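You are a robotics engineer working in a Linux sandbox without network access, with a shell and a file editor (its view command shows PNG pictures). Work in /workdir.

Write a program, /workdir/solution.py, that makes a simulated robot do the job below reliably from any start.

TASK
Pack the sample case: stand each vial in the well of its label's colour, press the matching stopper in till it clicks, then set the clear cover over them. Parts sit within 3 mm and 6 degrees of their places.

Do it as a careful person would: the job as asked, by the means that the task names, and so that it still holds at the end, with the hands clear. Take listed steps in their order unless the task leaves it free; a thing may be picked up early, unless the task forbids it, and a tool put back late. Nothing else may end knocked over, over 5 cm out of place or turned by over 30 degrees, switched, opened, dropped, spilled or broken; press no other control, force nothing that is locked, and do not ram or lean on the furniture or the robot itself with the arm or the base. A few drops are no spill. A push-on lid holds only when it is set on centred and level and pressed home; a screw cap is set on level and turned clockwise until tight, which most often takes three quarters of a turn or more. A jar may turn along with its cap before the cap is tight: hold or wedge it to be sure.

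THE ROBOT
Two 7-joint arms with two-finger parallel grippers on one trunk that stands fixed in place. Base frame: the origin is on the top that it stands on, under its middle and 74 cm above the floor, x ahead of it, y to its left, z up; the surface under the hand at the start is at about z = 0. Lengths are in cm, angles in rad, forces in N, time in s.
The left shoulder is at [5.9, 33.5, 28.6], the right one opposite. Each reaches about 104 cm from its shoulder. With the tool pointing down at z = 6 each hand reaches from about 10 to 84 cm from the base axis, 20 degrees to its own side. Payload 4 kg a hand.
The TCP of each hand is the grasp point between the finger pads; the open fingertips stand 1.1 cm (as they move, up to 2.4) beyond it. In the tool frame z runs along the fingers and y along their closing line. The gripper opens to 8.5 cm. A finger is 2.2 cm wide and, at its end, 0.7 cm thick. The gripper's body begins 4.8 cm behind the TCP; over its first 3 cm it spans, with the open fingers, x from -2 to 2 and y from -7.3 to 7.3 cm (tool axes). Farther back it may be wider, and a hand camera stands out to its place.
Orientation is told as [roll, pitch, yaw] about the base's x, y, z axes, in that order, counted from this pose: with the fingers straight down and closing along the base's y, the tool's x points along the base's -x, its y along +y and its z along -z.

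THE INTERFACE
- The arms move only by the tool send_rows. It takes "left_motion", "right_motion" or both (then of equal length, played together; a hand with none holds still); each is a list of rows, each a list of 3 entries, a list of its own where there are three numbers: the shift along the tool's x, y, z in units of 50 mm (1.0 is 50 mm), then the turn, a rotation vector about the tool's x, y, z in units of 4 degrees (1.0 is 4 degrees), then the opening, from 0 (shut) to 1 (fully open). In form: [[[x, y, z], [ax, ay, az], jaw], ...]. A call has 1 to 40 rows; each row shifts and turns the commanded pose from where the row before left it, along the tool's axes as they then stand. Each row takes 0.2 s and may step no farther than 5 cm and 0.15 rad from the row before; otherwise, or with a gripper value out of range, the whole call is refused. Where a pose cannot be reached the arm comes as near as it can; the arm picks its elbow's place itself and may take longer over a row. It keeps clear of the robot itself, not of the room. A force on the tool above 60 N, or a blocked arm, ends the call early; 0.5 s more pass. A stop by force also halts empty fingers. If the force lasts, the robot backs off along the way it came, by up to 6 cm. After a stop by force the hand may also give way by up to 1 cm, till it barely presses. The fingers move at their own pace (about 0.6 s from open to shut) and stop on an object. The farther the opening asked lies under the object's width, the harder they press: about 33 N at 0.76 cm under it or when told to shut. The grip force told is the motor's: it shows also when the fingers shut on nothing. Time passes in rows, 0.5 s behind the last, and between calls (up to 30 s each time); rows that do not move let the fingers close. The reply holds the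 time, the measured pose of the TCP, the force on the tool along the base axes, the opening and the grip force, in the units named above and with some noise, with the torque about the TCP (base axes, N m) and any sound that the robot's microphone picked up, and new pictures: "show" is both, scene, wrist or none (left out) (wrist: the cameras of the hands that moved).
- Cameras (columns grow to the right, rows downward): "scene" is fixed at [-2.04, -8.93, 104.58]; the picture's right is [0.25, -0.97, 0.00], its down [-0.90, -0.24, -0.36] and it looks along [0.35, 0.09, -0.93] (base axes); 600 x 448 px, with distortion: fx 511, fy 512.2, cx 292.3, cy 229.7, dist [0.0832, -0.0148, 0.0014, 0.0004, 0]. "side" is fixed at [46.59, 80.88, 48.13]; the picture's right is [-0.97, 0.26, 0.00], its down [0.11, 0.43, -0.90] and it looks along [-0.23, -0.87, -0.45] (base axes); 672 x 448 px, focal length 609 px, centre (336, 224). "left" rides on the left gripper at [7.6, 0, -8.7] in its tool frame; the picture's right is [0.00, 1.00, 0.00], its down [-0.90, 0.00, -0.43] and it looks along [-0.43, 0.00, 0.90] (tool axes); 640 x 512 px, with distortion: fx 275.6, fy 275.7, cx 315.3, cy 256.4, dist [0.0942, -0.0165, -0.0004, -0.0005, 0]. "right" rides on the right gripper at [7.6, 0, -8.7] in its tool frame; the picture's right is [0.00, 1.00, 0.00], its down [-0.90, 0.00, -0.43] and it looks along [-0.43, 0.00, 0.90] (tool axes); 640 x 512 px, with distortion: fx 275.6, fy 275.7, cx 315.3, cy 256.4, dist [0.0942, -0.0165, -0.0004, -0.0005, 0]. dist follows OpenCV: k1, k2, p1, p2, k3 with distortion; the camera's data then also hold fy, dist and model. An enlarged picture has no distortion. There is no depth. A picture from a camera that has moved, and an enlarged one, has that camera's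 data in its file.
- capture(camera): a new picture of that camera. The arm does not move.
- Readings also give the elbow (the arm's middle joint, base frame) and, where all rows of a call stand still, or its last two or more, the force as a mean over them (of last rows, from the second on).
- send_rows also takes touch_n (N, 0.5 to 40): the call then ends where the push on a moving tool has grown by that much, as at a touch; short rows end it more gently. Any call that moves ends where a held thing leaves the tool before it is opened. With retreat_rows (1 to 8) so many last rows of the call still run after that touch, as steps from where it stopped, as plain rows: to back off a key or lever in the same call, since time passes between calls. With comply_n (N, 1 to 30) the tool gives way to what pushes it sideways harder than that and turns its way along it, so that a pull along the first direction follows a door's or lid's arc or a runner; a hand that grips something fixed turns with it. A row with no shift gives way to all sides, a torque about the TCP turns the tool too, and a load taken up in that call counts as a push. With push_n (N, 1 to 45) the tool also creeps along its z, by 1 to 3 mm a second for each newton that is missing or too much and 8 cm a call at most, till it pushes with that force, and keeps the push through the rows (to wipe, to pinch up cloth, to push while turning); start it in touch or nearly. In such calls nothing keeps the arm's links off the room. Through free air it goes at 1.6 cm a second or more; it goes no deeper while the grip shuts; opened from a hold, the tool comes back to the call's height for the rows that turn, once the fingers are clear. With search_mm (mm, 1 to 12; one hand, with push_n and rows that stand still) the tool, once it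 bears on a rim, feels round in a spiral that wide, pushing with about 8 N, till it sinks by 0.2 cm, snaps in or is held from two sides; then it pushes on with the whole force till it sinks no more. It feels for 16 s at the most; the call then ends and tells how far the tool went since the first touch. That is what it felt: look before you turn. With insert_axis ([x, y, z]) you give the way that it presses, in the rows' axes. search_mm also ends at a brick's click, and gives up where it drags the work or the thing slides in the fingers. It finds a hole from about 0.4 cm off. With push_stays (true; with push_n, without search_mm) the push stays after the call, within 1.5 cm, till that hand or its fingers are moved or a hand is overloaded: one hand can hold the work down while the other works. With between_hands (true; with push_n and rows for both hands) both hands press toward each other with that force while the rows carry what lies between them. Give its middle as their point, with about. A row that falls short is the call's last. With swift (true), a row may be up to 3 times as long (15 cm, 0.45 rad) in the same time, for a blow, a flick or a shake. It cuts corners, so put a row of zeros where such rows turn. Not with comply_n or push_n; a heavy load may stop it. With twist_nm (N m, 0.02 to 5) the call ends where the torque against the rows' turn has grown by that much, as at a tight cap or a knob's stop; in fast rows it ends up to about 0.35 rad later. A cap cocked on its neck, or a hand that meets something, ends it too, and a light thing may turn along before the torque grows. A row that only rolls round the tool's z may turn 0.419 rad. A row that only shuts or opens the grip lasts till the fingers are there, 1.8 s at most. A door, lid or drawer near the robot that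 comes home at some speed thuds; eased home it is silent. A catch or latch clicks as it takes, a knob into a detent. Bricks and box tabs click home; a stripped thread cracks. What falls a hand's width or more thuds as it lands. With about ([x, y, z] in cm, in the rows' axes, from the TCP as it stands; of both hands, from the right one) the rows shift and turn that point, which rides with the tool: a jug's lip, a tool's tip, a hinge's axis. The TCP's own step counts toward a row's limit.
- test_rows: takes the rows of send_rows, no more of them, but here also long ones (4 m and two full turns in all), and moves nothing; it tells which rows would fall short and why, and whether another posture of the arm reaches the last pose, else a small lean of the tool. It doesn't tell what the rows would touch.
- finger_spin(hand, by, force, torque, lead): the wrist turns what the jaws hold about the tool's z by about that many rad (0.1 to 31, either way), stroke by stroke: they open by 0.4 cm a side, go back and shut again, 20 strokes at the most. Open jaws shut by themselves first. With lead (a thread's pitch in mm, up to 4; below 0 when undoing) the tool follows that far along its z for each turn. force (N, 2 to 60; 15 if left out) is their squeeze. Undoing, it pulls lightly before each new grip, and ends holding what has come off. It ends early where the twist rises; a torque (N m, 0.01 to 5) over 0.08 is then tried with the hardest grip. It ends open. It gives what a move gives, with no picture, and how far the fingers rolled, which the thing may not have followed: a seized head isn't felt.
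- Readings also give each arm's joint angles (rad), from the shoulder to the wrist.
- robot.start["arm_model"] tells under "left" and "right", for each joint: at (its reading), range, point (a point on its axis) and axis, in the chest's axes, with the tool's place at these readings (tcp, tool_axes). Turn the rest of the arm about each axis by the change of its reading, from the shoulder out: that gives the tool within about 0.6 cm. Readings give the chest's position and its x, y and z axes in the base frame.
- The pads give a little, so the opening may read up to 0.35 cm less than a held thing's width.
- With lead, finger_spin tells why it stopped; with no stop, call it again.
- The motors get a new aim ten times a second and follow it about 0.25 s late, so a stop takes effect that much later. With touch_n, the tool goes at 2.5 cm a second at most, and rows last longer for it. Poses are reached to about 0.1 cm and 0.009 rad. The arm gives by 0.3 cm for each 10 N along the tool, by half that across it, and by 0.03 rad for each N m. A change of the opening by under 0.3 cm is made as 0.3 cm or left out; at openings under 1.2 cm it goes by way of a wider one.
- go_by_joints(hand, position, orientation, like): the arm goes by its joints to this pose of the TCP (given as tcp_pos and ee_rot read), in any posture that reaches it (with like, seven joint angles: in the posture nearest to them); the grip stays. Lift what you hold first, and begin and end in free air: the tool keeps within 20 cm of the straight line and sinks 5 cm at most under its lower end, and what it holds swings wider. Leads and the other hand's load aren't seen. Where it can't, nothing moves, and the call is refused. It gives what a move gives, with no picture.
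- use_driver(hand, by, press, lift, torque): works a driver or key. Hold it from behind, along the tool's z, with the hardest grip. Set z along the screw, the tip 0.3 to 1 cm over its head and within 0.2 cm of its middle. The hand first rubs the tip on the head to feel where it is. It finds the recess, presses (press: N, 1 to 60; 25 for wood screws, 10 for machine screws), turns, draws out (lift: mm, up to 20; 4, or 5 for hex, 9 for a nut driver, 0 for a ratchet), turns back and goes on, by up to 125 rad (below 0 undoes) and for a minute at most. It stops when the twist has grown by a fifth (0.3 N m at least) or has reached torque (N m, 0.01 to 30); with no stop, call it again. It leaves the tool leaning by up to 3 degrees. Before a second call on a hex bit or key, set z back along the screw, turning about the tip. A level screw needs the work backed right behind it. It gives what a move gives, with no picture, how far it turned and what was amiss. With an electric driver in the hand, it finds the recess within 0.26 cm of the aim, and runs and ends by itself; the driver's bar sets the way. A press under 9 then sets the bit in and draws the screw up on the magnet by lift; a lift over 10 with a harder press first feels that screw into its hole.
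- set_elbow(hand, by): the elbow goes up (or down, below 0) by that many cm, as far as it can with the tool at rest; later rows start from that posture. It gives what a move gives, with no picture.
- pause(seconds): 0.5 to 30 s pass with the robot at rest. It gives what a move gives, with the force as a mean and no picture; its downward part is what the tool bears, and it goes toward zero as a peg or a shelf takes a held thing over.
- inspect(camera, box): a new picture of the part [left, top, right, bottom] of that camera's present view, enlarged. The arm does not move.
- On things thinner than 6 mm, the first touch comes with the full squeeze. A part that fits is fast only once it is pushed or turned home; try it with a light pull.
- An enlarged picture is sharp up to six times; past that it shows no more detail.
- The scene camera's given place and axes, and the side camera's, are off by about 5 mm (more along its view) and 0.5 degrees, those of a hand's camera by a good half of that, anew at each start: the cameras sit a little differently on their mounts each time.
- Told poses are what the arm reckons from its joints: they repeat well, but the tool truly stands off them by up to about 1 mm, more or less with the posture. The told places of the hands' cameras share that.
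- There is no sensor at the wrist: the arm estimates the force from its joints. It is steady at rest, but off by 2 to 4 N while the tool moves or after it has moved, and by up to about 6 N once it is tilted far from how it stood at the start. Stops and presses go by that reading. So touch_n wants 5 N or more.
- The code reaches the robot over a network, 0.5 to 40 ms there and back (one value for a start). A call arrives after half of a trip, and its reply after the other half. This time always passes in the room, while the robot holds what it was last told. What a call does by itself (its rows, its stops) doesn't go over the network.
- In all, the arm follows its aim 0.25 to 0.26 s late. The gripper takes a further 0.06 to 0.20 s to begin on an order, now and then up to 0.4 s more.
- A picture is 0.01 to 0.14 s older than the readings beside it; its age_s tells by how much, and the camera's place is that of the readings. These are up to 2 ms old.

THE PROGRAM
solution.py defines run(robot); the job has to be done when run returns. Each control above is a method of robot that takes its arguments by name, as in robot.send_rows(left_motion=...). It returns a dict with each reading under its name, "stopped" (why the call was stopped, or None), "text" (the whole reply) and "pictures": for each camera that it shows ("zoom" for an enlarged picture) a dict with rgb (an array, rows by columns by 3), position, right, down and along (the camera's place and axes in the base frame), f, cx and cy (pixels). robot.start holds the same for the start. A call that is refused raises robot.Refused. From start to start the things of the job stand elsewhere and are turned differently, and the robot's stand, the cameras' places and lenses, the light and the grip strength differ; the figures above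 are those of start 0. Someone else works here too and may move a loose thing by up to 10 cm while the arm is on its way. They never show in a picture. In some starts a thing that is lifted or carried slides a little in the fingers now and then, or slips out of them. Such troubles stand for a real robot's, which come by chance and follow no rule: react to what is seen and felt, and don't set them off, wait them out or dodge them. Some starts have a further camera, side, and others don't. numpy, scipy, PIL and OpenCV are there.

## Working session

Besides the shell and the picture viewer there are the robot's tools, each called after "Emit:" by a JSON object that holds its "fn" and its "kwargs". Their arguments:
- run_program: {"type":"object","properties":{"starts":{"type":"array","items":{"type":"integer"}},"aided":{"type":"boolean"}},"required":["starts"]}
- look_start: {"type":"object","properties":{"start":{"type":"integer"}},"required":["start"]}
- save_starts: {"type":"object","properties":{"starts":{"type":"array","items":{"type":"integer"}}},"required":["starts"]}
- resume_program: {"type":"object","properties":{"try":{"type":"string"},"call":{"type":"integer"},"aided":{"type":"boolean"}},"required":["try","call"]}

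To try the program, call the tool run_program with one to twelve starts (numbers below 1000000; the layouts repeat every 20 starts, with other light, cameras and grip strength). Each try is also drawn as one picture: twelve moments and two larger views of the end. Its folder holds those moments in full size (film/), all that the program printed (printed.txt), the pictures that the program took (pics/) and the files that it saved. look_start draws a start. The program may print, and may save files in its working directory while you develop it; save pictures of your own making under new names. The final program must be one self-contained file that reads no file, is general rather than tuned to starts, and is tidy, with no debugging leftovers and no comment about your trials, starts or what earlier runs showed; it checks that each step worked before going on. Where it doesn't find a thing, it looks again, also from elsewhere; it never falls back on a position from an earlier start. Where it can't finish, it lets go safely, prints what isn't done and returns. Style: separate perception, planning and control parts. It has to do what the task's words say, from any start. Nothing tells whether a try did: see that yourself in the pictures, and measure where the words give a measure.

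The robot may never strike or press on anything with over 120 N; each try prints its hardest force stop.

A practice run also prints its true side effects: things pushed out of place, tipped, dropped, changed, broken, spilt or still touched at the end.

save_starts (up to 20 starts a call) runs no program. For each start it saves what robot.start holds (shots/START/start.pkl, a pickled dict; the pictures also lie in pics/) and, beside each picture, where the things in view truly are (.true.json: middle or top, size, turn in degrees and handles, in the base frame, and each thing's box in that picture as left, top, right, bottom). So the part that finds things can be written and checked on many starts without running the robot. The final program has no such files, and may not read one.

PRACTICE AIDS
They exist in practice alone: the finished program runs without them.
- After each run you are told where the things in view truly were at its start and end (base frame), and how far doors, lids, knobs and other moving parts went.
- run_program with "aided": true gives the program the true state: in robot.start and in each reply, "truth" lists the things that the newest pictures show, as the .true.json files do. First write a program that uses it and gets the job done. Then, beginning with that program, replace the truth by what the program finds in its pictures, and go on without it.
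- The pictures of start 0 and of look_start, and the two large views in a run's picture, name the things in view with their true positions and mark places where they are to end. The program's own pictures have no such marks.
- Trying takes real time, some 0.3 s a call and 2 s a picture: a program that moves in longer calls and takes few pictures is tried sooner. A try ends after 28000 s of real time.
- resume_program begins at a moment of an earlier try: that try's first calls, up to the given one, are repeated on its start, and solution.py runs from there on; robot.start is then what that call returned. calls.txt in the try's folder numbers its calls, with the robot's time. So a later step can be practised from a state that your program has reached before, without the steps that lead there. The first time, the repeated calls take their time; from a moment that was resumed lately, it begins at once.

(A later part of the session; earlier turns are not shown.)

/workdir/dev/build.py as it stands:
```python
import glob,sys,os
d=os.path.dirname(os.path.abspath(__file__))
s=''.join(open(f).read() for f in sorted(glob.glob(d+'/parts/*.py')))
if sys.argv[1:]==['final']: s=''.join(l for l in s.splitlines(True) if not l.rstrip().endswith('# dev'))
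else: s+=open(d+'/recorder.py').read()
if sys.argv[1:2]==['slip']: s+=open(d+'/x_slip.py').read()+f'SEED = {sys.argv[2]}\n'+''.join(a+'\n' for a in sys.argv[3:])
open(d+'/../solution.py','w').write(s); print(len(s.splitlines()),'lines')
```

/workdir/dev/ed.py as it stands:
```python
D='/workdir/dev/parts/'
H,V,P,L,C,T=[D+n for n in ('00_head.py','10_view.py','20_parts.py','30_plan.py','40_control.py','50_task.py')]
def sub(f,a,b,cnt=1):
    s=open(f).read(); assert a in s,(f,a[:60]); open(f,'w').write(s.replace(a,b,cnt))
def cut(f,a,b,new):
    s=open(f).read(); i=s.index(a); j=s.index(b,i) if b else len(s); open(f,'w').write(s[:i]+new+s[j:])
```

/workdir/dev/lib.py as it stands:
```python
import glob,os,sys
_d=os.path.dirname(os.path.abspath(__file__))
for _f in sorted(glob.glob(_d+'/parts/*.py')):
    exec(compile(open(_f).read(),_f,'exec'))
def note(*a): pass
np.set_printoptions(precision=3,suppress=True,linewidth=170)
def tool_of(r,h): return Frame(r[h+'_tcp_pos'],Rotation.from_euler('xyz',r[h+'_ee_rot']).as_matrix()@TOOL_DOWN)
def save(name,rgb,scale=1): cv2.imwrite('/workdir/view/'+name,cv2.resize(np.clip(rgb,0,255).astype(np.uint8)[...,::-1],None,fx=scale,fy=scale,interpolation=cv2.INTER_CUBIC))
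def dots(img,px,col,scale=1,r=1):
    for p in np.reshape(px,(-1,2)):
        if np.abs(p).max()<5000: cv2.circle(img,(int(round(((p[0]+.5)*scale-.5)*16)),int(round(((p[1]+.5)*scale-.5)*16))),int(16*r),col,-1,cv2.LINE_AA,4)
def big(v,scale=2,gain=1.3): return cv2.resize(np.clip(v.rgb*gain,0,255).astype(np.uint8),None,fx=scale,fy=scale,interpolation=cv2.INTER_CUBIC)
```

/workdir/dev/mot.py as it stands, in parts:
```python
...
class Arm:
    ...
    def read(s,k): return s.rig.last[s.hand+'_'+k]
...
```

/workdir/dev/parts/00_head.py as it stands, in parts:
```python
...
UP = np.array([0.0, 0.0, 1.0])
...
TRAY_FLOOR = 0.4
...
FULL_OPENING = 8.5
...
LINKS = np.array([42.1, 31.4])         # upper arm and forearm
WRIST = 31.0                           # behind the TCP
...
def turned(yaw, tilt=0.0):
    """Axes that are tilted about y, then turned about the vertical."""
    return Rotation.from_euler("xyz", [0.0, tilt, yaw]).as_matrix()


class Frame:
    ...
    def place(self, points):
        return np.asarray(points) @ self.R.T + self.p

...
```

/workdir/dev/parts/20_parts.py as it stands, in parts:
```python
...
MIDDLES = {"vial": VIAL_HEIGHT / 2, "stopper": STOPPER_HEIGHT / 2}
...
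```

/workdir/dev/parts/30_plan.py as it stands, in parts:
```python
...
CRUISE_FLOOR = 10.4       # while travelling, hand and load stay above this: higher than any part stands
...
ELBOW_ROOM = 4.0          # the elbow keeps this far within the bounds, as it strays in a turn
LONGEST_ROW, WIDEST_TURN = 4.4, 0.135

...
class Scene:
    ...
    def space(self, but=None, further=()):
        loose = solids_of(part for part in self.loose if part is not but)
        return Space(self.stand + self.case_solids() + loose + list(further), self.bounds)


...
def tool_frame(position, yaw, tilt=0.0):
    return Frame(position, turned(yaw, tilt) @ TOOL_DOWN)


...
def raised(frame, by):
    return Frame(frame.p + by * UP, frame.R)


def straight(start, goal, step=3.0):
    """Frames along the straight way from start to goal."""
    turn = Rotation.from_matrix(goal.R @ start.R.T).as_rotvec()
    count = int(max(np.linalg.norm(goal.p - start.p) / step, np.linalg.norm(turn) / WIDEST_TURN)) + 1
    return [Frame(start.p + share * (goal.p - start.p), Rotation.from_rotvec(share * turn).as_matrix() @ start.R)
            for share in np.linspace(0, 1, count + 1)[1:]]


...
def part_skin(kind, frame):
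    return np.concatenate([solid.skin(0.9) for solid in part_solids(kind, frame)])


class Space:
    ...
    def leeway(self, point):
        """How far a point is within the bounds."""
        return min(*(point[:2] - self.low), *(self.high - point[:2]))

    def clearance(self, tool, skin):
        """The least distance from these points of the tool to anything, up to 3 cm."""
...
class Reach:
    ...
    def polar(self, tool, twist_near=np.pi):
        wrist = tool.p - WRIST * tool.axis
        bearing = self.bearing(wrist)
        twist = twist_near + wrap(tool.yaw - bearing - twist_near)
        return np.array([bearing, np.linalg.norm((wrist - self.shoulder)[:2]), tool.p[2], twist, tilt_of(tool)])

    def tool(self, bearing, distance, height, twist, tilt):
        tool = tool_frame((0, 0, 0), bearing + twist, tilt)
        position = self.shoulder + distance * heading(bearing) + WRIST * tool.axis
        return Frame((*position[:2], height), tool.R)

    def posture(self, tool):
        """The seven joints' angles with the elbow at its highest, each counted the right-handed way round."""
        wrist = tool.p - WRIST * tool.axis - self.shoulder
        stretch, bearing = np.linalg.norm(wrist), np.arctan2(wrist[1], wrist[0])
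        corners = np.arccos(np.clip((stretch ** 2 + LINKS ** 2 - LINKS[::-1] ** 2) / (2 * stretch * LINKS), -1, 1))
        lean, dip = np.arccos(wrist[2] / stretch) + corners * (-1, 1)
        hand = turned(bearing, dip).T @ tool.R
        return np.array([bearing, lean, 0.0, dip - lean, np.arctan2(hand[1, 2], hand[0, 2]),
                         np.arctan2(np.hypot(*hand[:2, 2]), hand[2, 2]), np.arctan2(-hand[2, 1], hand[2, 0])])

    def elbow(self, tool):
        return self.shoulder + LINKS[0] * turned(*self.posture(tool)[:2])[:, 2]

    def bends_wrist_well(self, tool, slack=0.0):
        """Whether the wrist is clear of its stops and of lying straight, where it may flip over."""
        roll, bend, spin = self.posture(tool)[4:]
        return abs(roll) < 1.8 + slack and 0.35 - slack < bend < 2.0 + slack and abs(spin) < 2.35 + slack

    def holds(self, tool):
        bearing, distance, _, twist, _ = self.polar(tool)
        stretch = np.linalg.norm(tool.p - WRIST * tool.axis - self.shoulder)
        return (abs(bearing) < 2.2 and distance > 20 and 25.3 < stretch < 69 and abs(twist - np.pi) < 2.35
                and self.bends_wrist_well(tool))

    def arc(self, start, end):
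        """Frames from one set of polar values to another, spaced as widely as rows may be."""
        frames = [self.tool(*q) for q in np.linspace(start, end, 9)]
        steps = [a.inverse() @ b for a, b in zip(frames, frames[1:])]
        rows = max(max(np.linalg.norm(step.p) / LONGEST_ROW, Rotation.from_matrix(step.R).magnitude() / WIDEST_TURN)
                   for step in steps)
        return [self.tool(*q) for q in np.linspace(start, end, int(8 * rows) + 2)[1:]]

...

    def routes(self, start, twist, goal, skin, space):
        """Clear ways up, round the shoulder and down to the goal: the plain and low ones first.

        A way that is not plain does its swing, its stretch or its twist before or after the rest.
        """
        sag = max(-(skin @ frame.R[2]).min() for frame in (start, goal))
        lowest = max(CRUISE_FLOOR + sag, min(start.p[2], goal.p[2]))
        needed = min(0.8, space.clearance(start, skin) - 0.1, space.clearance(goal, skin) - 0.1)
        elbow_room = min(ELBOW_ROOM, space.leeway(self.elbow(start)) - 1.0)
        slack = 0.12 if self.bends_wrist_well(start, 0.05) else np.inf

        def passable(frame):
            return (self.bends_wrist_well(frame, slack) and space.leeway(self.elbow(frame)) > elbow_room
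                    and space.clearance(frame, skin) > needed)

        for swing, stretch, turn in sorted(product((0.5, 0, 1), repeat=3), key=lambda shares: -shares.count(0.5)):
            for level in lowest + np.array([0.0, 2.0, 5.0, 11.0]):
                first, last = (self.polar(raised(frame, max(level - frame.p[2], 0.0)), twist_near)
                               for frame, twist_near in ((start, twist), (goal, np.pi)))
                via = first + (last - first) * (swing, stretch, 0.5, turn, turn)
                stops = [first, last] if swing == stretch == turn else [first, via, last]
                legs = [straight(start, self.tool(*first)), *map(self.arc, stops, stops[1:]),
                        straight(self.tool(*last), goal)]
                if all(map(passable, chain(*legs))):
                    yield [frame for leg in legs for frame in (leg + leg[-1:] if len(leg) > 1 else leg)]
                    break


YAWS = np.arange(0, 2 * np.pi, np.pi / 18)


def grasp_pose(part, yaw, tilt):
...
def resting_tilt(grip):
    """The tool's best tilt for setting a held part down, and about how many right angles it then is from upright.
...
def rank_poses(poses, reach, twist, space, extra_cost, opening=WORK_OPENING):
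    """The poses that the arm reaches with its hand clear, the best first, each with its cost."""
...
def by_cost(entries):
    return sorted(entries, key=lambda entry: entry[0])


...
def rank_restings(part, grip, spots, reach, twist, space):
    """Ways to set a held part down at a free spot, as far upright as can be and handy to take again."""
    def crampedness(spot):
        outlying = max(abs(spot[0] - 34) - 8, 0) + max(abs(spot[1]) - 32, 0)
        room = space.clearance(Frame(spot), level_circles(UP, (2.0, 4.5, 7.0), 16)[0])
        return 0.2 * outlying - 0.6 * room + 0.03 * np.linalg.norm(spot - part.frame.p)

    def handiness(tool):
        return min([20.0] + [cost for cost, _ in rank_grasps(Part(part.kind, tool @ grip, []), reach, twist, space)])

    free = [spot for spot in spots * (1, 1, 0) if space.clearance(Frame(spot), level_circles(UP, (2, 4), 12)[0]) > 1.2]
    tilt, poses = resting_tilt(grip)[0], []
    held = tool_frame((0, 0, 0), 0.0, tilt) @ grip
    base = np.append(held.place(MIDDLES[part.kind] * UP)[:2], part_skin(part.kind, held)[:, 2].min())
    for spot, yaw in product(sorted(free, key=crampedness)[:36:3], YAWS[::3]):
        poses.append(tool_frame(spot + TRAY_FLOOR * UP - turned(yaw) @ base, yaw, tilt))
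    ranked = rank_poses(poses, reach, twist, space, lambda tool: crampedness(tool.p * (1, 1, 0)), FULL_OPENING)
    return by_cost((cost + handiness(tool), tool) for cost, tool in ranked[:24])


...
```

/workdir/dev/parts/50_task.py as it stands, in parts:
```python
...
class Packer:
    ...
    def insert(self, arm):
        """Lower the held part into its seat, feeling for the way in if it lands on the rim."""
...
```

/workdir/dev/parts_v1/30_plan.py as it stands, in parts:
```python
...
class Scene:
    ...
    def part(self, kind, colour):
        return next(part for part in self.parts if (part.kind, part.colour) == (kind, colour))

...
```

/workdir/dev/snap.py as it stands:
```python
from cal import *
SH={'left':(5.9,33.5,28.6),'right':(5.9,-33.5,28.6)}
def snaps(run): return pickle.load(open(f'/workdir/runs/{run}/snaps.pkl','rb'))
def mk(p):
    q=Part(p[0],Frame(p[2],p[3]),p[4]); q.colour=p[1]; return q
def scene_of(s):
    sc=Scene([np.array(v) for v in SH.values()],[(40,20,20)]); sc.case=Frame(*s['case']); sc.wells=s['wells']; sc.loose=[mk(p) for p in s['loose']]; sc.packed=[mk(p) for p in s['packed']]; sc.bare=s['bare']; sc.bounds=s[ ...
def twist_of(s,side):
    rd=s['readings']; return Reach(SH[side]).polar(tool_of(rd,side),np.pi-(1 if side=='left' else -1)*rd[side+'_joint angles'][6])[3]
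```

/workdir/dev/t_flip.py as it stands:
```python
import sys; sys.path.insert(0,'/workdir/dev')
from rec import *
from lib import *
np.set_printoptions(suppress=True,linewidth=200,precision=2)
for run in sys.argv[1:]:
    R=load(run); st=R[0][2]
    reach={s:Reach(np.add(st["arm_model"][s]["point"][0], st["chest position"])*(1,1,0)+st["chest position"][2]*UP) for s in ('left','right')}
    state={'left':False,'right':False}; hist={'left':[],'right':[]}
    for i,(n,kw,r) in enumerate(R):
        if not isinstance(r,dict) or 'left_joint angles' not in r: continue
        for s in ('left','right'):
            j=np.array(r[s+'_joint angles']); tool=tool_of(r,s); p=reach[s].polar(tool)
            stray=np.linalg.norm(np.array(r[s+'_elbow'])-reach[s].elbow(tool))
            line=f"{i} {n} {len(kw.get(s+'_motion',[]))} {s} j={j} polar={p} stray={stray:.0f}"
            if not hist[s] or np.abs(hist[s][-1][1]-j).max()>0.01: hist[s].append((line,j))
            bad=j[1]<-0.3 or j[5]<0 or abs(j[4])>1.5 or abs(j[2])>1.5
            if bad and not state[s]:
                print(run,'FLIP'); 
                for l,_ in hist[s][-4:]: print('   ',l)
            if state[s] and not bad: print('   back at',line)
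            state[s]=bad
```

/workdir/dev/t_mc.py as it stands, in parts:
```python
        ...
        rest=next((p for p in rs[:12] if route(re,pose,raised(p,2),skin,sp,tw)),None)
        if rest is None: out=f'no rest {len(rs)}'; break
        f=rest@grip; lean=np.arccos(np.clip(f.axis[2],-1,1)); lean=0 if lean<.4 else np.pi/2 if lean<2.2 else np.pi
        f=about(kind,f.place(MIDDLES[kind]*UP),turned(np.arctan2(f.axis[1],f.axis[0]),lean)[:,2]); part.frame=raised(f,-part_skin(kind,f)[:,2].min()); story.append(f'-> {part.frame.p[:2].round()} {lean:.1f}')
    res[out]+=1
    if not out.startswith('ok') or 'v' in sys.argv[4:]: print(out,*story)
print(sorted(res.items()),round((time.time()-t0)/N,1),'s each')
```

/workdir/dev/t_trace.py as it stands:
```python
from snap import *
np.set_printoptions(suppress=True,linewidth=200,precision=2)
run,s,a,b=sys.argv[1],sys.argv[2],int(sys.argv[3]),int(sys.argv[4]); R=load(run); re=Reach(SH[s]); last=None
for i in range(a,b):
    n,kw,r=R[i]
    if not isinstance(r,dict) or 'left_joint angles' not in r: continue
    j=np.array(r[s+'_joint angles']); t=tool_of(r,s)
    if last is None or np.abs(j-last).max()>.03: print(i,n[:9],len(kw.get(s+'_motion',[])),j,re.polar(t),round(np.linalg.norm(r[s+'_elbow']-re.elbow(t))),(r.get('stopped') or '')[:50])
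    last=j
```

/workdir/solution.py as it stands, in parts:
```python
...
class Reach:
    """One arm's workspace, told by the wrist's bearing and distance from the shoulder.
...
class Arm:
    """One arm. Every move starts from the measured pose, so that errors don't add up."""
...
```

```bash
cd /workdir/dev && python3 - <<'EOF'
from ed import *
cut(L,'''        hand = turned(bearing, dip).T @ tool.R''','    def arc(self','''        hand = turned(bearing, dip).T @ tool.R
        way = -1 if hand[0, 2] < np.cos(2.0) * abs(hand[1, 2]) else 1          # the wrist bends down or up
        return np.array([bearing, lean, 0.0, dip - lean, np.arctan2(way * hand[1, 2], way * hand[0, 2]),
                         np.arctan2(way * np.hypot(*hand[:2, 2]), hand[2, 2]),
                         np.arctan2(-way * hand[2, 1], way * hand[2, 0])])

    def elbow(self, tool):
        return self.shoulder + LINKS[0] * turned(*self.posture(tool)[:2])[:, 2]

    def suits_wrist(self, tool, slack=0.0):
        """Whether the wrist is clear of its stops, and of where it may flip over."""
        roll, bend, spin = self.posture(tool)[4:]
        return (abs(roll) - slack < (1.7 if bend > STRAIGHT_WRIST else 0.95) and abs(bend) - slack < 2.0
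                and abs(spin) - slack < 2.35)

    def holds(self, tool):
        bearing, distance, _, twist, _ = self.polar(tool)
        stretch = np.linalg.norm(tool.p - WRIST * tool.axis - self.shoulder)
        return (abs(bearing) < 2.2 and distance > 20 and 25.3 < stretch < 69 and abs(twist - np.pi) < 2.35
                and self.suits_wrist(tool) and abs(self.posture(tool)[5]) > STRAIGHT_WRIST)

''')
cut(L,'''    def routes(self''','\n\nYAWS','''    def routes(self, start, twist, goal, skin, space):
        """Clear ways up, round the shoulder and down to the goal: the plain and low ones first.

        A way that is not plain does its swing, its stretch or its twist before or after the rest.
        The wrist is bent from down to up, or back, only with the hand untwisted.
        """
        sag = max(-(skin @ frame.R[2]).min() for frame in (start, goal))
        lowest = max(CRUISE_FLOOR + sag, min(start.p[2], goal.p[2]))
        needed = min(0.8, space.clearance(start, skin) - 0.1, space.clearance(goal, skin) - 0.1)
        elbow_room = min(ELBOW_ROOM, space.leeway(self.elbow(start)) - 1.0)
        slack = 0.2 if self.suits_wrist(start, 0.1) else np.inf

        def passable(frame):
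            return (self.suits_wrist(frame, slack) and space.leeway(self.elbow(frame)) > elbow_room
                    and space.clearance(frame, skin) > needed)

        for swing, stretch, turn in sorted(product((0.5, 0, 1), repeat=3), key=lambda shares: -shares.count(0.5)):
            for level in lowest + np.array([0.0, 2.0, 5.0, 11.0]):
                stops = [self.polar(raised(frame, max(level - frame.p[2], 0.0)), twist_near)
                         for frame, twist_near in ((start, twist), (goal, np.pi))]
                if min(self.posture(self.tool(*stop))[5] for stop in stops) < STRAIGHT_WRIST:
                    stops[1:1] = [np.array([*stop[:3], np.pi, stop[4]]) for stop in stops]
                if not swing == stretch == turn:
                    half = len(stops) // 2
                    stops.insert(half, stops[half - 1] + (stops[half] - stops[half - 1]) * (swing, stretch, 0.5, turn, turn))
                legs = [straight(start, self.tool(*stops[0])), *map(self.arc, stops, stops[1:]),
                        straight(self.tool(*stops[-1]), goal)]
                if all(map(passable, chain(*legs))):
                    yield [frame for leg in legs for frame in (leg + leg[-1:] if len(leg) > 1 else leg)]
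                    break
''')
sub(L,'LONGEST_ROW, WIDEST_TURN','STRAIGHT_WRIST = 0.3      # a wrist that is bent less than this may flip over\nLONGEST_ROW, WIDEST_TURN')
EOF
for k in vial stopper; do (python3 t_mc.py $k 1 60 > /tmp/mc_$k.txt 2>&1 &); done; sleep 150; cat /tmp/mc_*.txt
```

```text
no rest 0 1/334 [ 21.6 -27.4   1.2] [-0.96  0.27  0.  ] l c3.0 t0.00 cl2.6 -> [32.  7.] 1.6 l c0.9 t-0.62 cl1.9
no rest 0 4/343 [ 18.2 -12.    1. ] [ 0. -0. -1.] r c3.9 t-0.62 cl1.1 -> [28. 26.] 1.6 l c0.9 t-0.62 cl3.0
no rest 0 0/284 [ 27.3 -16.6   1. ] [ 0.  0. -1.] l c3.9 t-0.62 cl1.2
no rest 0 1/354 [ 33.5 -41.7   1. ] [ 0.  0. -1.] l c4.3 t-0.62 cl2.6 -> [ 48. -21.] 1.6 r c3.0 t0.00 cl3.0 -> [39.  6.] 1.6 l c0.9 t-0.62 cl3.0
no grasp 0 4/343 [ 36.  -27.4   1. ] [-0. -0. -1.]
no grasp 0 3/310 [ 36.4 -26.3   1. ] [ 0. -0. -1.]
no rest 0 1/334 [ 35.1 -18.9   1. ] [ 0. -0. -1.] l c4.9 t-0.25 cl0.9
no rest 0 1/334 [ 20.5 -29.5   1.2] [ 0.17 -0.99  0.  ] l c3.0 t0.00 cl2.7 -> [30.  6.] 1.6 l c0.8 t-0.62 cl2.8
no rest 0 1/354 [ 31.8 -35.1   1.3] [ 0.1  -0.9   0.43] l c3.1 t0.55 cl1.6 -> [30.  6.] 1.6 l c0.8 t-0.62 cl2.7
no rest 0 3/310 [ 14.  -12.5   1. ] [ 0.  0. -1.] l c3.8 t-0.62 cl1.0
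no rest 0 0/284 [ 40.8 -17.1   1. ] [-0. -0. -1.] l c4.1 t-0.62 cl1.2
no rest 0 0/284 [ 31.7 -27.2   1. ] [ 0. -0. -1.] l c3.7 t0.80 cl0.9 -> [30. 12.] 1.6 l c0.9 t-0.62 cl3.0
no rest 24 0/284 [59.2 -7.7  1. ] [-0. -0. -1.] r c3.2 t0.95 cl2.8
no rest 0 0/284 [ 43.9 -14.9   1. ] [-0. -0. -1.] r c4.2 t-0.45 cl0.9 -> [42. 18.] 1.6 l c0.8 t-0.62 cl0.9
no grasp 0 1/354 [ 36.1 -37.5   1.2] [0.08 1.   0.  ]
no rest 0 0/284 [ 31.4 -25.1   1.2] [0.14 0.99 0.  ] l c3.7 t0.25 cl0.7 -> [30. 11.] 1.6 l c1.0 t-0.62 cl3.0
no rest 24 4/343 [7.  3.4 1.2] [0.05 1.   0.  ] r c3.7 t-0.62 cl0.9
no rest 0 1/354 [ 32.7 -22.1   1. ] [-0.  0. -1.] r c3.9 t-0.62 cl1.2 -> [39.  8.] 1.6 l c0.9 t-0.62 cl3.0
no rest 24 1/334 [ 20.9 -31.    1. ] [ 0. -0. -1.] l c3.5 t0.80 cl1.5
[('no grasp 0', 3), ('no rest 0', 13), ('no rest 24', 3), ('ok 1', 11), ('ok 2', 29), ('ok 3', 1)] 1.7 s each
no rest 24 0/58 [26.9 10.8  1.1] [-0.81 -0.59  0.  ] r c0.5 t0.95 cl1.3
no rest 0 0/150 [42.3 24.8  1.1] [0.43 0.9  0.  ] l c3.0 t0.00 cl1.4 -> [42. 17.] 1.6 l c0.9 t-0.62 cl3.0
no grasp 0 0/150 [37.7  2.8  1.1] [ 0.66 -0.75  0.  ]
no rest 24 12/94 [35.1 14.2  1.1] [ 0.79 -0.62  0.  ] r c3.8 t-0.25 cl0.8 -> [50. -1.] 1.6 r c0.3 t0.95 cl1.0
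no rest 24 4/73 [40.5 15.6  1.1] [0.2  0.98 0.  ] l c3.0 t-0.25 cl1.5 -> [50.  4.] 1.6 l c0.8 t0.80 cl1.6
no rest 24 12/78 [33.4 11.2  1.1] [-0.59  0.81  0.  ] l c3.1 t-0.25 cl1.2 -> [ 50. -11.] 1.6 l c0.2 t0.95 cl1.2
no rest 24 12/130 [26.4  2.3  1.1] [ 0.14 -0.99  0.  ] l c3.1 t0.00 cl0.9 -> [50. -1.] 1.6 r c0.3 t0.95 cl1.0
no grasp 0 0/150 [40.6  3.1  1.1] [-0.46 -0.89  0.  ]
no grasp 0 0/58 [38.2 10.1  1.1] [0.97 0.24 0.  ]
no grasp 0 0/42 [39.6 21.4  1.1] [0.7  0.71 0.  ]
no rest 0 0/74 [38.4  9.2  1.1] [0.9  0.44 0.  ] r c3.1 t0.25 cl1.0 -> [26. 28.] 1.6 l c1.3 t-0.45 cl1.3
no rest 0 1/77 [26.   9.   1.1] [-0.94 -0.34  0.  ] l c1.0 t-0.62 cl1.5
no rest 24 4/57 [40.3 29.   1.1] [0.09 1.   0.  ] l c3.0 t-0.25 cl1.0 -> [50.  7.] 1.6 l c0.3 t0.95 cl1.1
no grasp 0 0/74 [42.1 21.3  1.1] [0.85 0.53 0.  ]
no rest 24 12/197 [28.7  6.4  1.1] [-0.87 -0.49  0.  ] r c0.8 t0.80 cl1.8
no grasp 0 4/73 [44.  29.6  1.1] [ 0.9  -0.44  0.  ]
[('no grasp 0', 6), ('no rest 0', 3), ('no rest 24', 7), ('ok 1', 17), ('ok 2', 27)] 1.7 s each
```

```bash
cd /workdir/dev && python3 - <<'EOF'
from ed import *
cut(L,'''    tilt, poses = resting_tilt(grip)[0], []''','''    return by_cost((cost + handiness''','''    tilt = resting_tilt(grip)[0]
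    held = tool_frame((0, 0, 0), 0.0, tilt) @ grip
    base = np.append(held.place(MIDDLES[part.kind] * UP)[:2], part_skin(part.kind, held)[:, 2].min())
    poses = (tool_frame(spot + TRAY_FLOOR * UP - turned(yaw) @ base, yaw, tilt)
             for spot, yaw in product(sorted(free, key=crampedness)[::2], YAWS[::3]))
    ranked = rank_poses(islice(filter(reach.holds, poses), 150), reach, twist, space,
                        lambda tool: crampedness(tool.p * (1, 1, 0)), FULL_OPENING)
''')
s=open('t_mc.py').read()
s=s.replace("if rest is None: out=f'no rest {len(rs)}'; break","""if rest is None:
            out=f'no rest {len(rs)}'
            if rs: story.append(f"\\n   from {re.polar(pose)} {re.posture(pose)[4:]} up {re.posture(raised(pose,10))[4:]}\\n   to {re.polar(rs[0])} {re.posture(rs[0])[4:]} up {re.posture(raised(rs[0],10))[4:]}")
            break""")
open('t_mc.py','w').write(s)
EOF
for k in vial stopper; do (python3 t_mc.py $k 1 60 > /tmp/mc_$k.txt 2>&1 &); done; sleep 170; cat /tmp/mc_*.txt
```

```text
no grasp 0 4/343 [ 36.  -27.4   1. ] [-0. -0. -1.]
no grasp 0 3/310 [ 36.4 -26.3   1. ] [ 0. -0. -1.]
no rest 24 0/284 [59.2 -7.7  1. ] [-0. -0. -1.] r c3.2 t0.95 cl2.8 
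   from [ 0.297 33.382  2.491  3.489  0.95 ] [-0.335 -1.001 -0.022] up [-0.418 -0.749  0.107]
   to [ 1.243 68.656  3.131  3.469 -0.62 ] [-0.191  1.733 -0.301] up [-0.199  1.907 -0.337]
no rest 24 3/329 [ 37.3 -38.3   1.2] [ 0.71 -0.7   0.  ] l c6.6 t0.80 cl0.1 -> [ 44. -12.] 1.6 r c0.8 t0.80 cl1.1 
   from [ 1.027 25.127  2.661  2.115  0.8  ] [ 0.853 -0.952  0.269] up [ 1.161 -0.733 -0.186]
   to [ 0.831 55.031  3.582  3.881 -0.62 ] [-0.429  1.226 -0.486] up [-0.408  1.413 -0.571]
no grasp 0 1/354 [ 36.1 -37.5   1.2] [0.08 1.   0.  ]
no rest 24 4/343 [7.  3.4 1.2] [0.05 1.   0.  ] r c3.7 t-0.62 cl0.9 
   from [ 1.355 54.642  2.792  2.781 -0.62 ] [0.216 1.281 0.235] up [0.207 1.479 0.279]
   to [ 1.468 50.869  3.192  5.338 -0.62 ] [-1.215  0.526 -1.132] up [-0.921  0.633 -1.482]
no rest 24 1/334 [ 20.9 -31.    1. ] [ 0. -0. -1.] l c3.5 t0.80 cl1.5 
   from [-1.416 43.16   2.661  3.351  0.8  ] [-0.318 -0.497  0.135] up [-0.563 -0.283  0.398]
   to [-1.238 46.955  3.195  2.285 -0.62 ] [0.546 1.008 0.441] up [0.488 1.213 0.57 ]
[('no grasp 0', 3), ('no rest 24', 4), ('ok 1', 11), ('ok 2', 39), ('ok 3', 3)] 2.4 s each
no rest 24 0/58 [26.9 10.8  1.1] [-0.81 -0.59  0.  ] r c0.5 t0.95 cl1.3 
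   from [ 1.634 27.855  2.491  2.133  0.95 ] [ 0.884 -1.098  0.239] up [ 1.05  -0.916 -0.069]
   to [ 1.466 51.098  6.05   5.341 -0.62 ] [-1.119  0.55  -1.246] up [-0.847  0.678 -1.577]
no grasp 0 0/150 [37.7  2.8  1.1] [ 0.66 -0.75  0.  ]
no rest 24 1/77 [35.7  3.1  1.1] [ 0.8 -0.6  0. ] r c3.0 t-0.25 cl1.4 -> [31. 15.] 1.6 r c0.3 t0.95 cl2.2 
   from [ 0.606 30.533  2.491  4.107  0.95 ] [-0.886 -1.042 -0.145] up [-1.057 -0.875  0.151]
   to [ 1.339 67.065  6.05   3.897 -0.62 ] [-0.41   1.597 -0.666] up [-0.419  1.775 -0.744]
no rest 24 4/73 [40.5 15.6  1.1] [0.2  0.98 0.  ] l c3.0 t-0.25 cl1.5 -> [50.  7.] 1.6 l c0.3 t0.95 cl2.9 
   from [-0.005 29.044  2.491  2.1    0.95 ] [ 0.933 -1.064  0.204] up [ 1.108 -0.903 -0.109]
   to [-0.853 50.806  6.05   1.9   -0.62 ] [0.707 1.009 0.746] up [0.634 1.189 0.906]
no rest 24 4/57 [42.7 21.1  1.1] [-1.  0.  0.] l c4.7 t0.00 cl0.5 -> [50.  7.] 1.6 l c0.3 t0.95 cl1.1 
   from [-0.005 29.044  2.491  2.1    0.95 ] [ 0.933 -1.064  0.204] up [ 1.108 -0.903 -0.109]
   to [-0.853 50.806  6.05   1.9   -0.62 ] [0.707 1.009 0.746] up [0.634 1.189 0.906]
no rest 24 12/78 [33.4 11.2  1.1] [-0.59  0.81  0.  ] l c3.1 t-0.25 cl1.2 -> [ 50. -11.] 1.6 l c0.2 t0.95 cl1.2 
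   from [-0.559 34.249  2.491  2.653  0.95 ] [ 0.48  -0.973  0.015] up [ 0.598 -0.745 -0.164]
   to [-1.189 62.685  6.05   1.713 -0.62 ] [0.676 1.167 1.092] up [0.635 1.323 1.218]
no grasp 0 0/150 [40.6  3.1  1.1] [-0.46 -0.89  0.  ]
no grasp 0 0/58 [38.2 10.1  1.1] [0.97 0.24 0.  ]
no rest 24 12/146 [30.7  9.9  1.1] [0.99 0.15 0.  ] l c3.1 t-0.25 cl3.0 -> [47. -2.] 1.6 l c0.3 t0.95 cl1.6 
   from [-0.338 27.605  2.491  2.432  0.95 ] [ 0.617 -1.157  0.185] up [ 0.738 -0.907 -0.048]
   to [-1.189 62.685  6.05   1.713 -0.62 ] [0.676 1.167 1.092] up [0.635 1.323 1.218]
no grasp 0 0/42 [39.6 21.4  1.1] [0.7  0.71 0.  ]
no grasp 0 0/74 [42.1 21.3  1.1] [0.85 0.53 0.  ]
no rest 24 12/197 [28.7  6.4  1.1] [-0.87 -0.49  0.  ] r c0.8 t0.80 cl1.8 
   from [ 1.529 27.655  2.661  2.126  0.8  ] [ 0.901 -0.891  0.172] up [-1.926  0.708  2.869]
   to [ 0.96  62.18   6.149  1.658 -0.62 ] [0.695 1.128 1.12 ] up [0.648 1.283 1.252]
no grasp 0 4/73 [44.  29.6  1.1] [ 0.9  -0.44  0.  ]
[('no grasp 0', 6), ('no rest 24', 7), ('ok 1', 18), ('ok 2', 29)] 1.9 s each
```

```bash
cd /workdir/dev && python3 - <<'EOF'
from ed import *
cut(L,'''                stops = [self.polar(raised''','''                legs = [straight''','''                first, last = (self._unbending(self.polar(raised(frame, max(level - frame.p[2], 0.0)), twist_near))
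                               for frame, twist_near in ((start, twist), (goal, np.pi)))
                via = first[-1] + (last[-1] - first[-1]) * (swing, stretch, 0.5, turn, turn)
                stops = first + ([] if swing == stretch == turn else [via]) + last[::-1]
''')
sub(L,'''        The wrist is bent from down to up, or back, only with the hand untwisted.
''','')
sub(L,'''    def routes(self''','''    def _unbending(self, stop):
        """Polar values that lead from these to a wrist that is bent down; it passes straight only untwisted."""
        if self.posture(self.tool(*stop))[5] > STRAIGHT_WRIST:
            return [stop]
        bearing, _, height, _, tilt = stop
        return [stop, np.array([bearing, 26.0, height, np.pi, tilt]), np.array([bearing, 36.0, height, np.pi, 0.0])]

    def routes(self''')
EOF
for k in vial stopper; do (python3 t_mc.py $k 1 80 > /tmp/mc_$k.txt 2>&1 &); done; sleep 200; cat /tmp/mc_*.txt
```

```text
no grasp 0 4/343 [ 36.  -27.4   1. ] [-0. -0. -1.]
no grasp 0 3/310 [ 36.4 -26.3   1. ] [ 0. -0. -1.]
no rest 24 3/329 [ 37.3 -38.3   1.2] [ 0.71 -0.7   0.  ] l c6.6 t0.80 cl0.1 -> [ 44. -12.] 1.6 r c0.8 t0.80 cl1.1 
   from [ 1.027 25.127  2.661  2.115  0.8  ] [ 0.853 -0.952  0.269] up [ 1.161 -0.733 -0.186]
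   to [ 0.831 55.031  3.582  3.881 -0.62 ] [-0.429  1.226 -0.486] up [-0.408  1.413 -0.571]
no grasp 0 1/354 [ 36.1 -37.5   1.2] [0.08 1.   0.  ]
no rest 24 4/343 [7.  3.4 1.2] [0.05 1.   0.  ] r c3.7 t-0.62 cl0.9 
   from [ 1.355 54.642  2.792  2.781 -0.62 ] [0.216 1.281 0.235] up [0.207 1.479 0.279]
   to [ 1.468 50.869  3.192  5.338 -0.62 ] [-1.215  0.526 -1.132] up [-0.921  0.633 -1.482]
[('no grasp 0', 3), ('no rest 24', 2), ('ok 1', 14), ('ok 2', 58), ('ok 3', 3)] 2.1 s each
no rest 24 0/58 [26.9 10.8  1.1] [-0.81 -0.59  0.  ] r c0.5 t0.95 cl1.3 
   from [ 1.634 27.855  2.491  2.133  0.95 ] [ 0.884 -1.098  0.239] up [ 1.05  -0.916 -0.069]
   to [ 1.466 51.098  6.05   5.341 -0.62 ] [-1.119  0.55  -1.246] up [-0.847  0.678 -1.577]
no grasp 0 0/150 [37.7  2.8  1.1] [ 0.66 -0.75  0.  ]
no rest 24 1/77 [35.7  3.1  1.1] [ 0.8 -0.6  0. ] r c3.0 t-0.25 cl1.4 -> [31. 15.] 1.6 r c0.3 t0.95 cl2.2 
   from [ 0.606 30.533  2.491  4.107  0.95 ] [-0.886 -1.042 -0.145] up [-1.057 -0.875  0.151]
   to [ 1.339 67.065  6.05   3.897 -0.62 ] [-0.41   1.597 -0.666] up [-0.419  1.775 -0.744]
no rest 24 4/73 [40.5 15.6  1.1] [0.2  0.98 0.  ] l c3.0 t-0.25 cl1.5 -> [50.  7.] 1.6 l c0.3 t0.95 cl2.9 
   from [-0.005 29.044  2.491  2.1    0.95 ] [ 0.933 -1.064  0.204] up [ 1.108 -0.903 -0.109]
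   to [-0.853 50.806  6.05   1.9   -0.62 ] [0.707 1.009 0.746] up [0.634 1.189 0.906]
no rest 24 4/57 [42.7 21.1  1.1] [-1.  0.  0.] l c4.7 t0.00 cl0.5 -> [50.  7.] 1.6 l c0.3 t0.95 cl1.1 
   from [-0.005 29.044  2.491  2.1    0.95 ] [ 0.933 -1.064  0.204] up [ 1.108 -0.903 -0.109]
   to [-0.853 50.806  6.05   1.9   -0.62 ] [0.707 1.009 0.746] up [0.634 1.189 0.906]
no grasp 0 0/150 [40.6  3.1  1.1] [-0.46 -0.89  0.  ]
no grasp 0 0/58 [38.2 10.1  1.1] [0.97 0.24 0.  ]
no grasp 0 0/42 [39.6 21.4  1.1] [0.7  0.71 0.  ]
no grasp 0 0/74 [42.1 21.3  1.1] [0.85 0.53 0.  ]
no rest 24 12/197 [28.7  6.4  1.1] [-0.87 -0.49  0.  ] r c0.8 t0.80 cl1.8 
   from [ 1.529 27.655  2.661  2.126  0.8  ] [ 0.901 -0.891  0.172] up [-1.926  0.708  2.869]
   to [ 0.96  62.18   6.149  1.658 -0.62 ] [0.695 1.128 1.12 ] up [0.648 1.283 1.252]
no grasp 0 4/73 [44.  29.6  1.1] [ 0.9  -0.44  0.  ]
no grasp 0 4/89 [48.3 29.8  1.1] [0.8 0.6 0. ]
[('no grasp 0', 7), ('no rest 24', 5), ('ok 1', 21), ('ok 2', 47)] 1.4 s each
```

```bash
cd /workdir/dev && python3 - <<'EOF'
from ed import *
cut(L,'''        return (abs(roll) - slack''','''    def holds(self''','''        return abs(roll) - slack < (1.55 if bend > STRAIGHT_WRIST else 0.7) and abs(spin) - slack < 2.35 and bend < 2.0

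''')
sub(L,'slack = 0.2 if self.suits_wrist(start, 0.1) else np.inf','slack = 0.4 if self.suits_wrist(start, 0.3) else np.inf')
sub(L,'and abs(spin) - slack < 2.35 and bend < 2.0','and max(abs(spin) - 0.35, bend) - slack < 2.0')
sub(L,'''        return abs(roll) - slack < (1.55 if bend > STRAIGHT_WRIST else 0.7) and max(abs(spin) - 0.35, bend) - slack < 2.0
''','''        return (np.abs([roll, bend, spin]) - slack < (1.55 if bend > STRAIGHT_WRIST else 0.7, 2.0, 2.35)).all()
''')
EOF
for k in vial stopper; do (python3 t_mc.py $k 1 80 > /tmp/mc_$k.txt 2>&1 &); done; sleep 200; cat /tmp/mc_*.txt; cat t_lay.py | head -40
```

```text
no grasp 0 4/343 [ 36.  -27.4   1. ] [-0. -0. -1.]
no grasp 0 3/310 [ 36.4 -26.3   1. ] [ 0. -0. -1.]
no grasp 0 1/354 [ 36.1 -37.5   1.2] [0.08 1.   0.  ]
no rest 24 4/343 [7.  3.4 1.2] [0.05 1.   0.  ] r c3.7 t-0.62 cl0.9 
   from [ 1.355 54.642  2.792  2.781 -0.62 ] [0.216 1.281 0.235] up [0.207 1.479 0.279]
   to [ 1.468 50.869  3.192  5.338 -0.62 ] [-1.215  0.526 -1.132] up [-0.921  0.633 -1.482]
[('no grasp 0', 3), ('no rest 24', 1), ('ok 1', 14), ('ok 2', 54), ('ok 3', 8)] 2.0 s each
no grasp 0 0/150 [37.7  2.8  1.1] [ 0.66 -0.75  0.  ]
no grasp 0 0/150 [40.6  3.1  1.1] [-0.46 -0.89  0.  ]
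no grasp 0 0/58 [38.2 10.1  1.1] [0.97 0.24 0.  ]
no grasp 0 0/42 [39.6 21.4  1.1] [0.7  0.71 0.  ]
no grasp 0 0/74 [42.1 21.3  1.1] [0.85 0.53 0.  ]
no grasp 0 4/73 [44.  29.6  1.1] [ 0.9  -0.44  0.  ]
no grasp 0 4/89 [48.3 29.8  1.1] [0.8 0.6 0. ]
[('no grasp 0', 7), ('ok 1', 23), ('ok 2', 50)] 1.0 s each
from lib import *
import json,pickle
im=np.full((1000,1400,3),255,np.uint8)
f=lambda p:(int(700-p[1]*10),int(800-p[0]*10))
for x in range(-10,80,10): cv2.line(im,f((x,-70)),f((x,70)),(220,220,220)); cv2.putText(im,str(x),f((x,69)),0,.5,(0,0,0))
for y in range(-70,80,10): cv2.line(im,f((-20,y)),f((80,y)),(220,220,220)); cv2.putText(im,str(y),f((-15,y)),0,.5,(0,0,0))
for b in((6,33),(6,-33),(0,0)): cv2.circle(im,f(b),46,(0,0,0),2)
for s in range(20):
    T={t['name']:t for g in glob.glob(f'shots/{s}/pics/*.true.json') for t in json.load(open(g))['things']}
    for n,t in T.items():
        c={'vial':(0,0,255),'stopper':(255,0,0),'cover':(0,160,0),'case':(160,90,0)}[n.split()[-1]]
        cv2.putText(im,str(s),(f(t['centre'])[0]-6,f(t['centre'])[1]+4),0,.4,c)
save('a.png',im[150:900,100:1300])
L=pickle.load(open('runs/003_start0/log.pkl','rb'))
for t,r in L[34:43]: print(t,r['clock'],r['right_tcp_pos'],r['right_force'],r['right_opening'],r['stopped'],r.get('heard'))
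print(L[38][1].keys())
```

```bash
cd /workdir && python3 dev/build.py slip 3
python3 -c "
import ast;ast.parse(open('solution.py').read())"
```

```text
2092 lines
```

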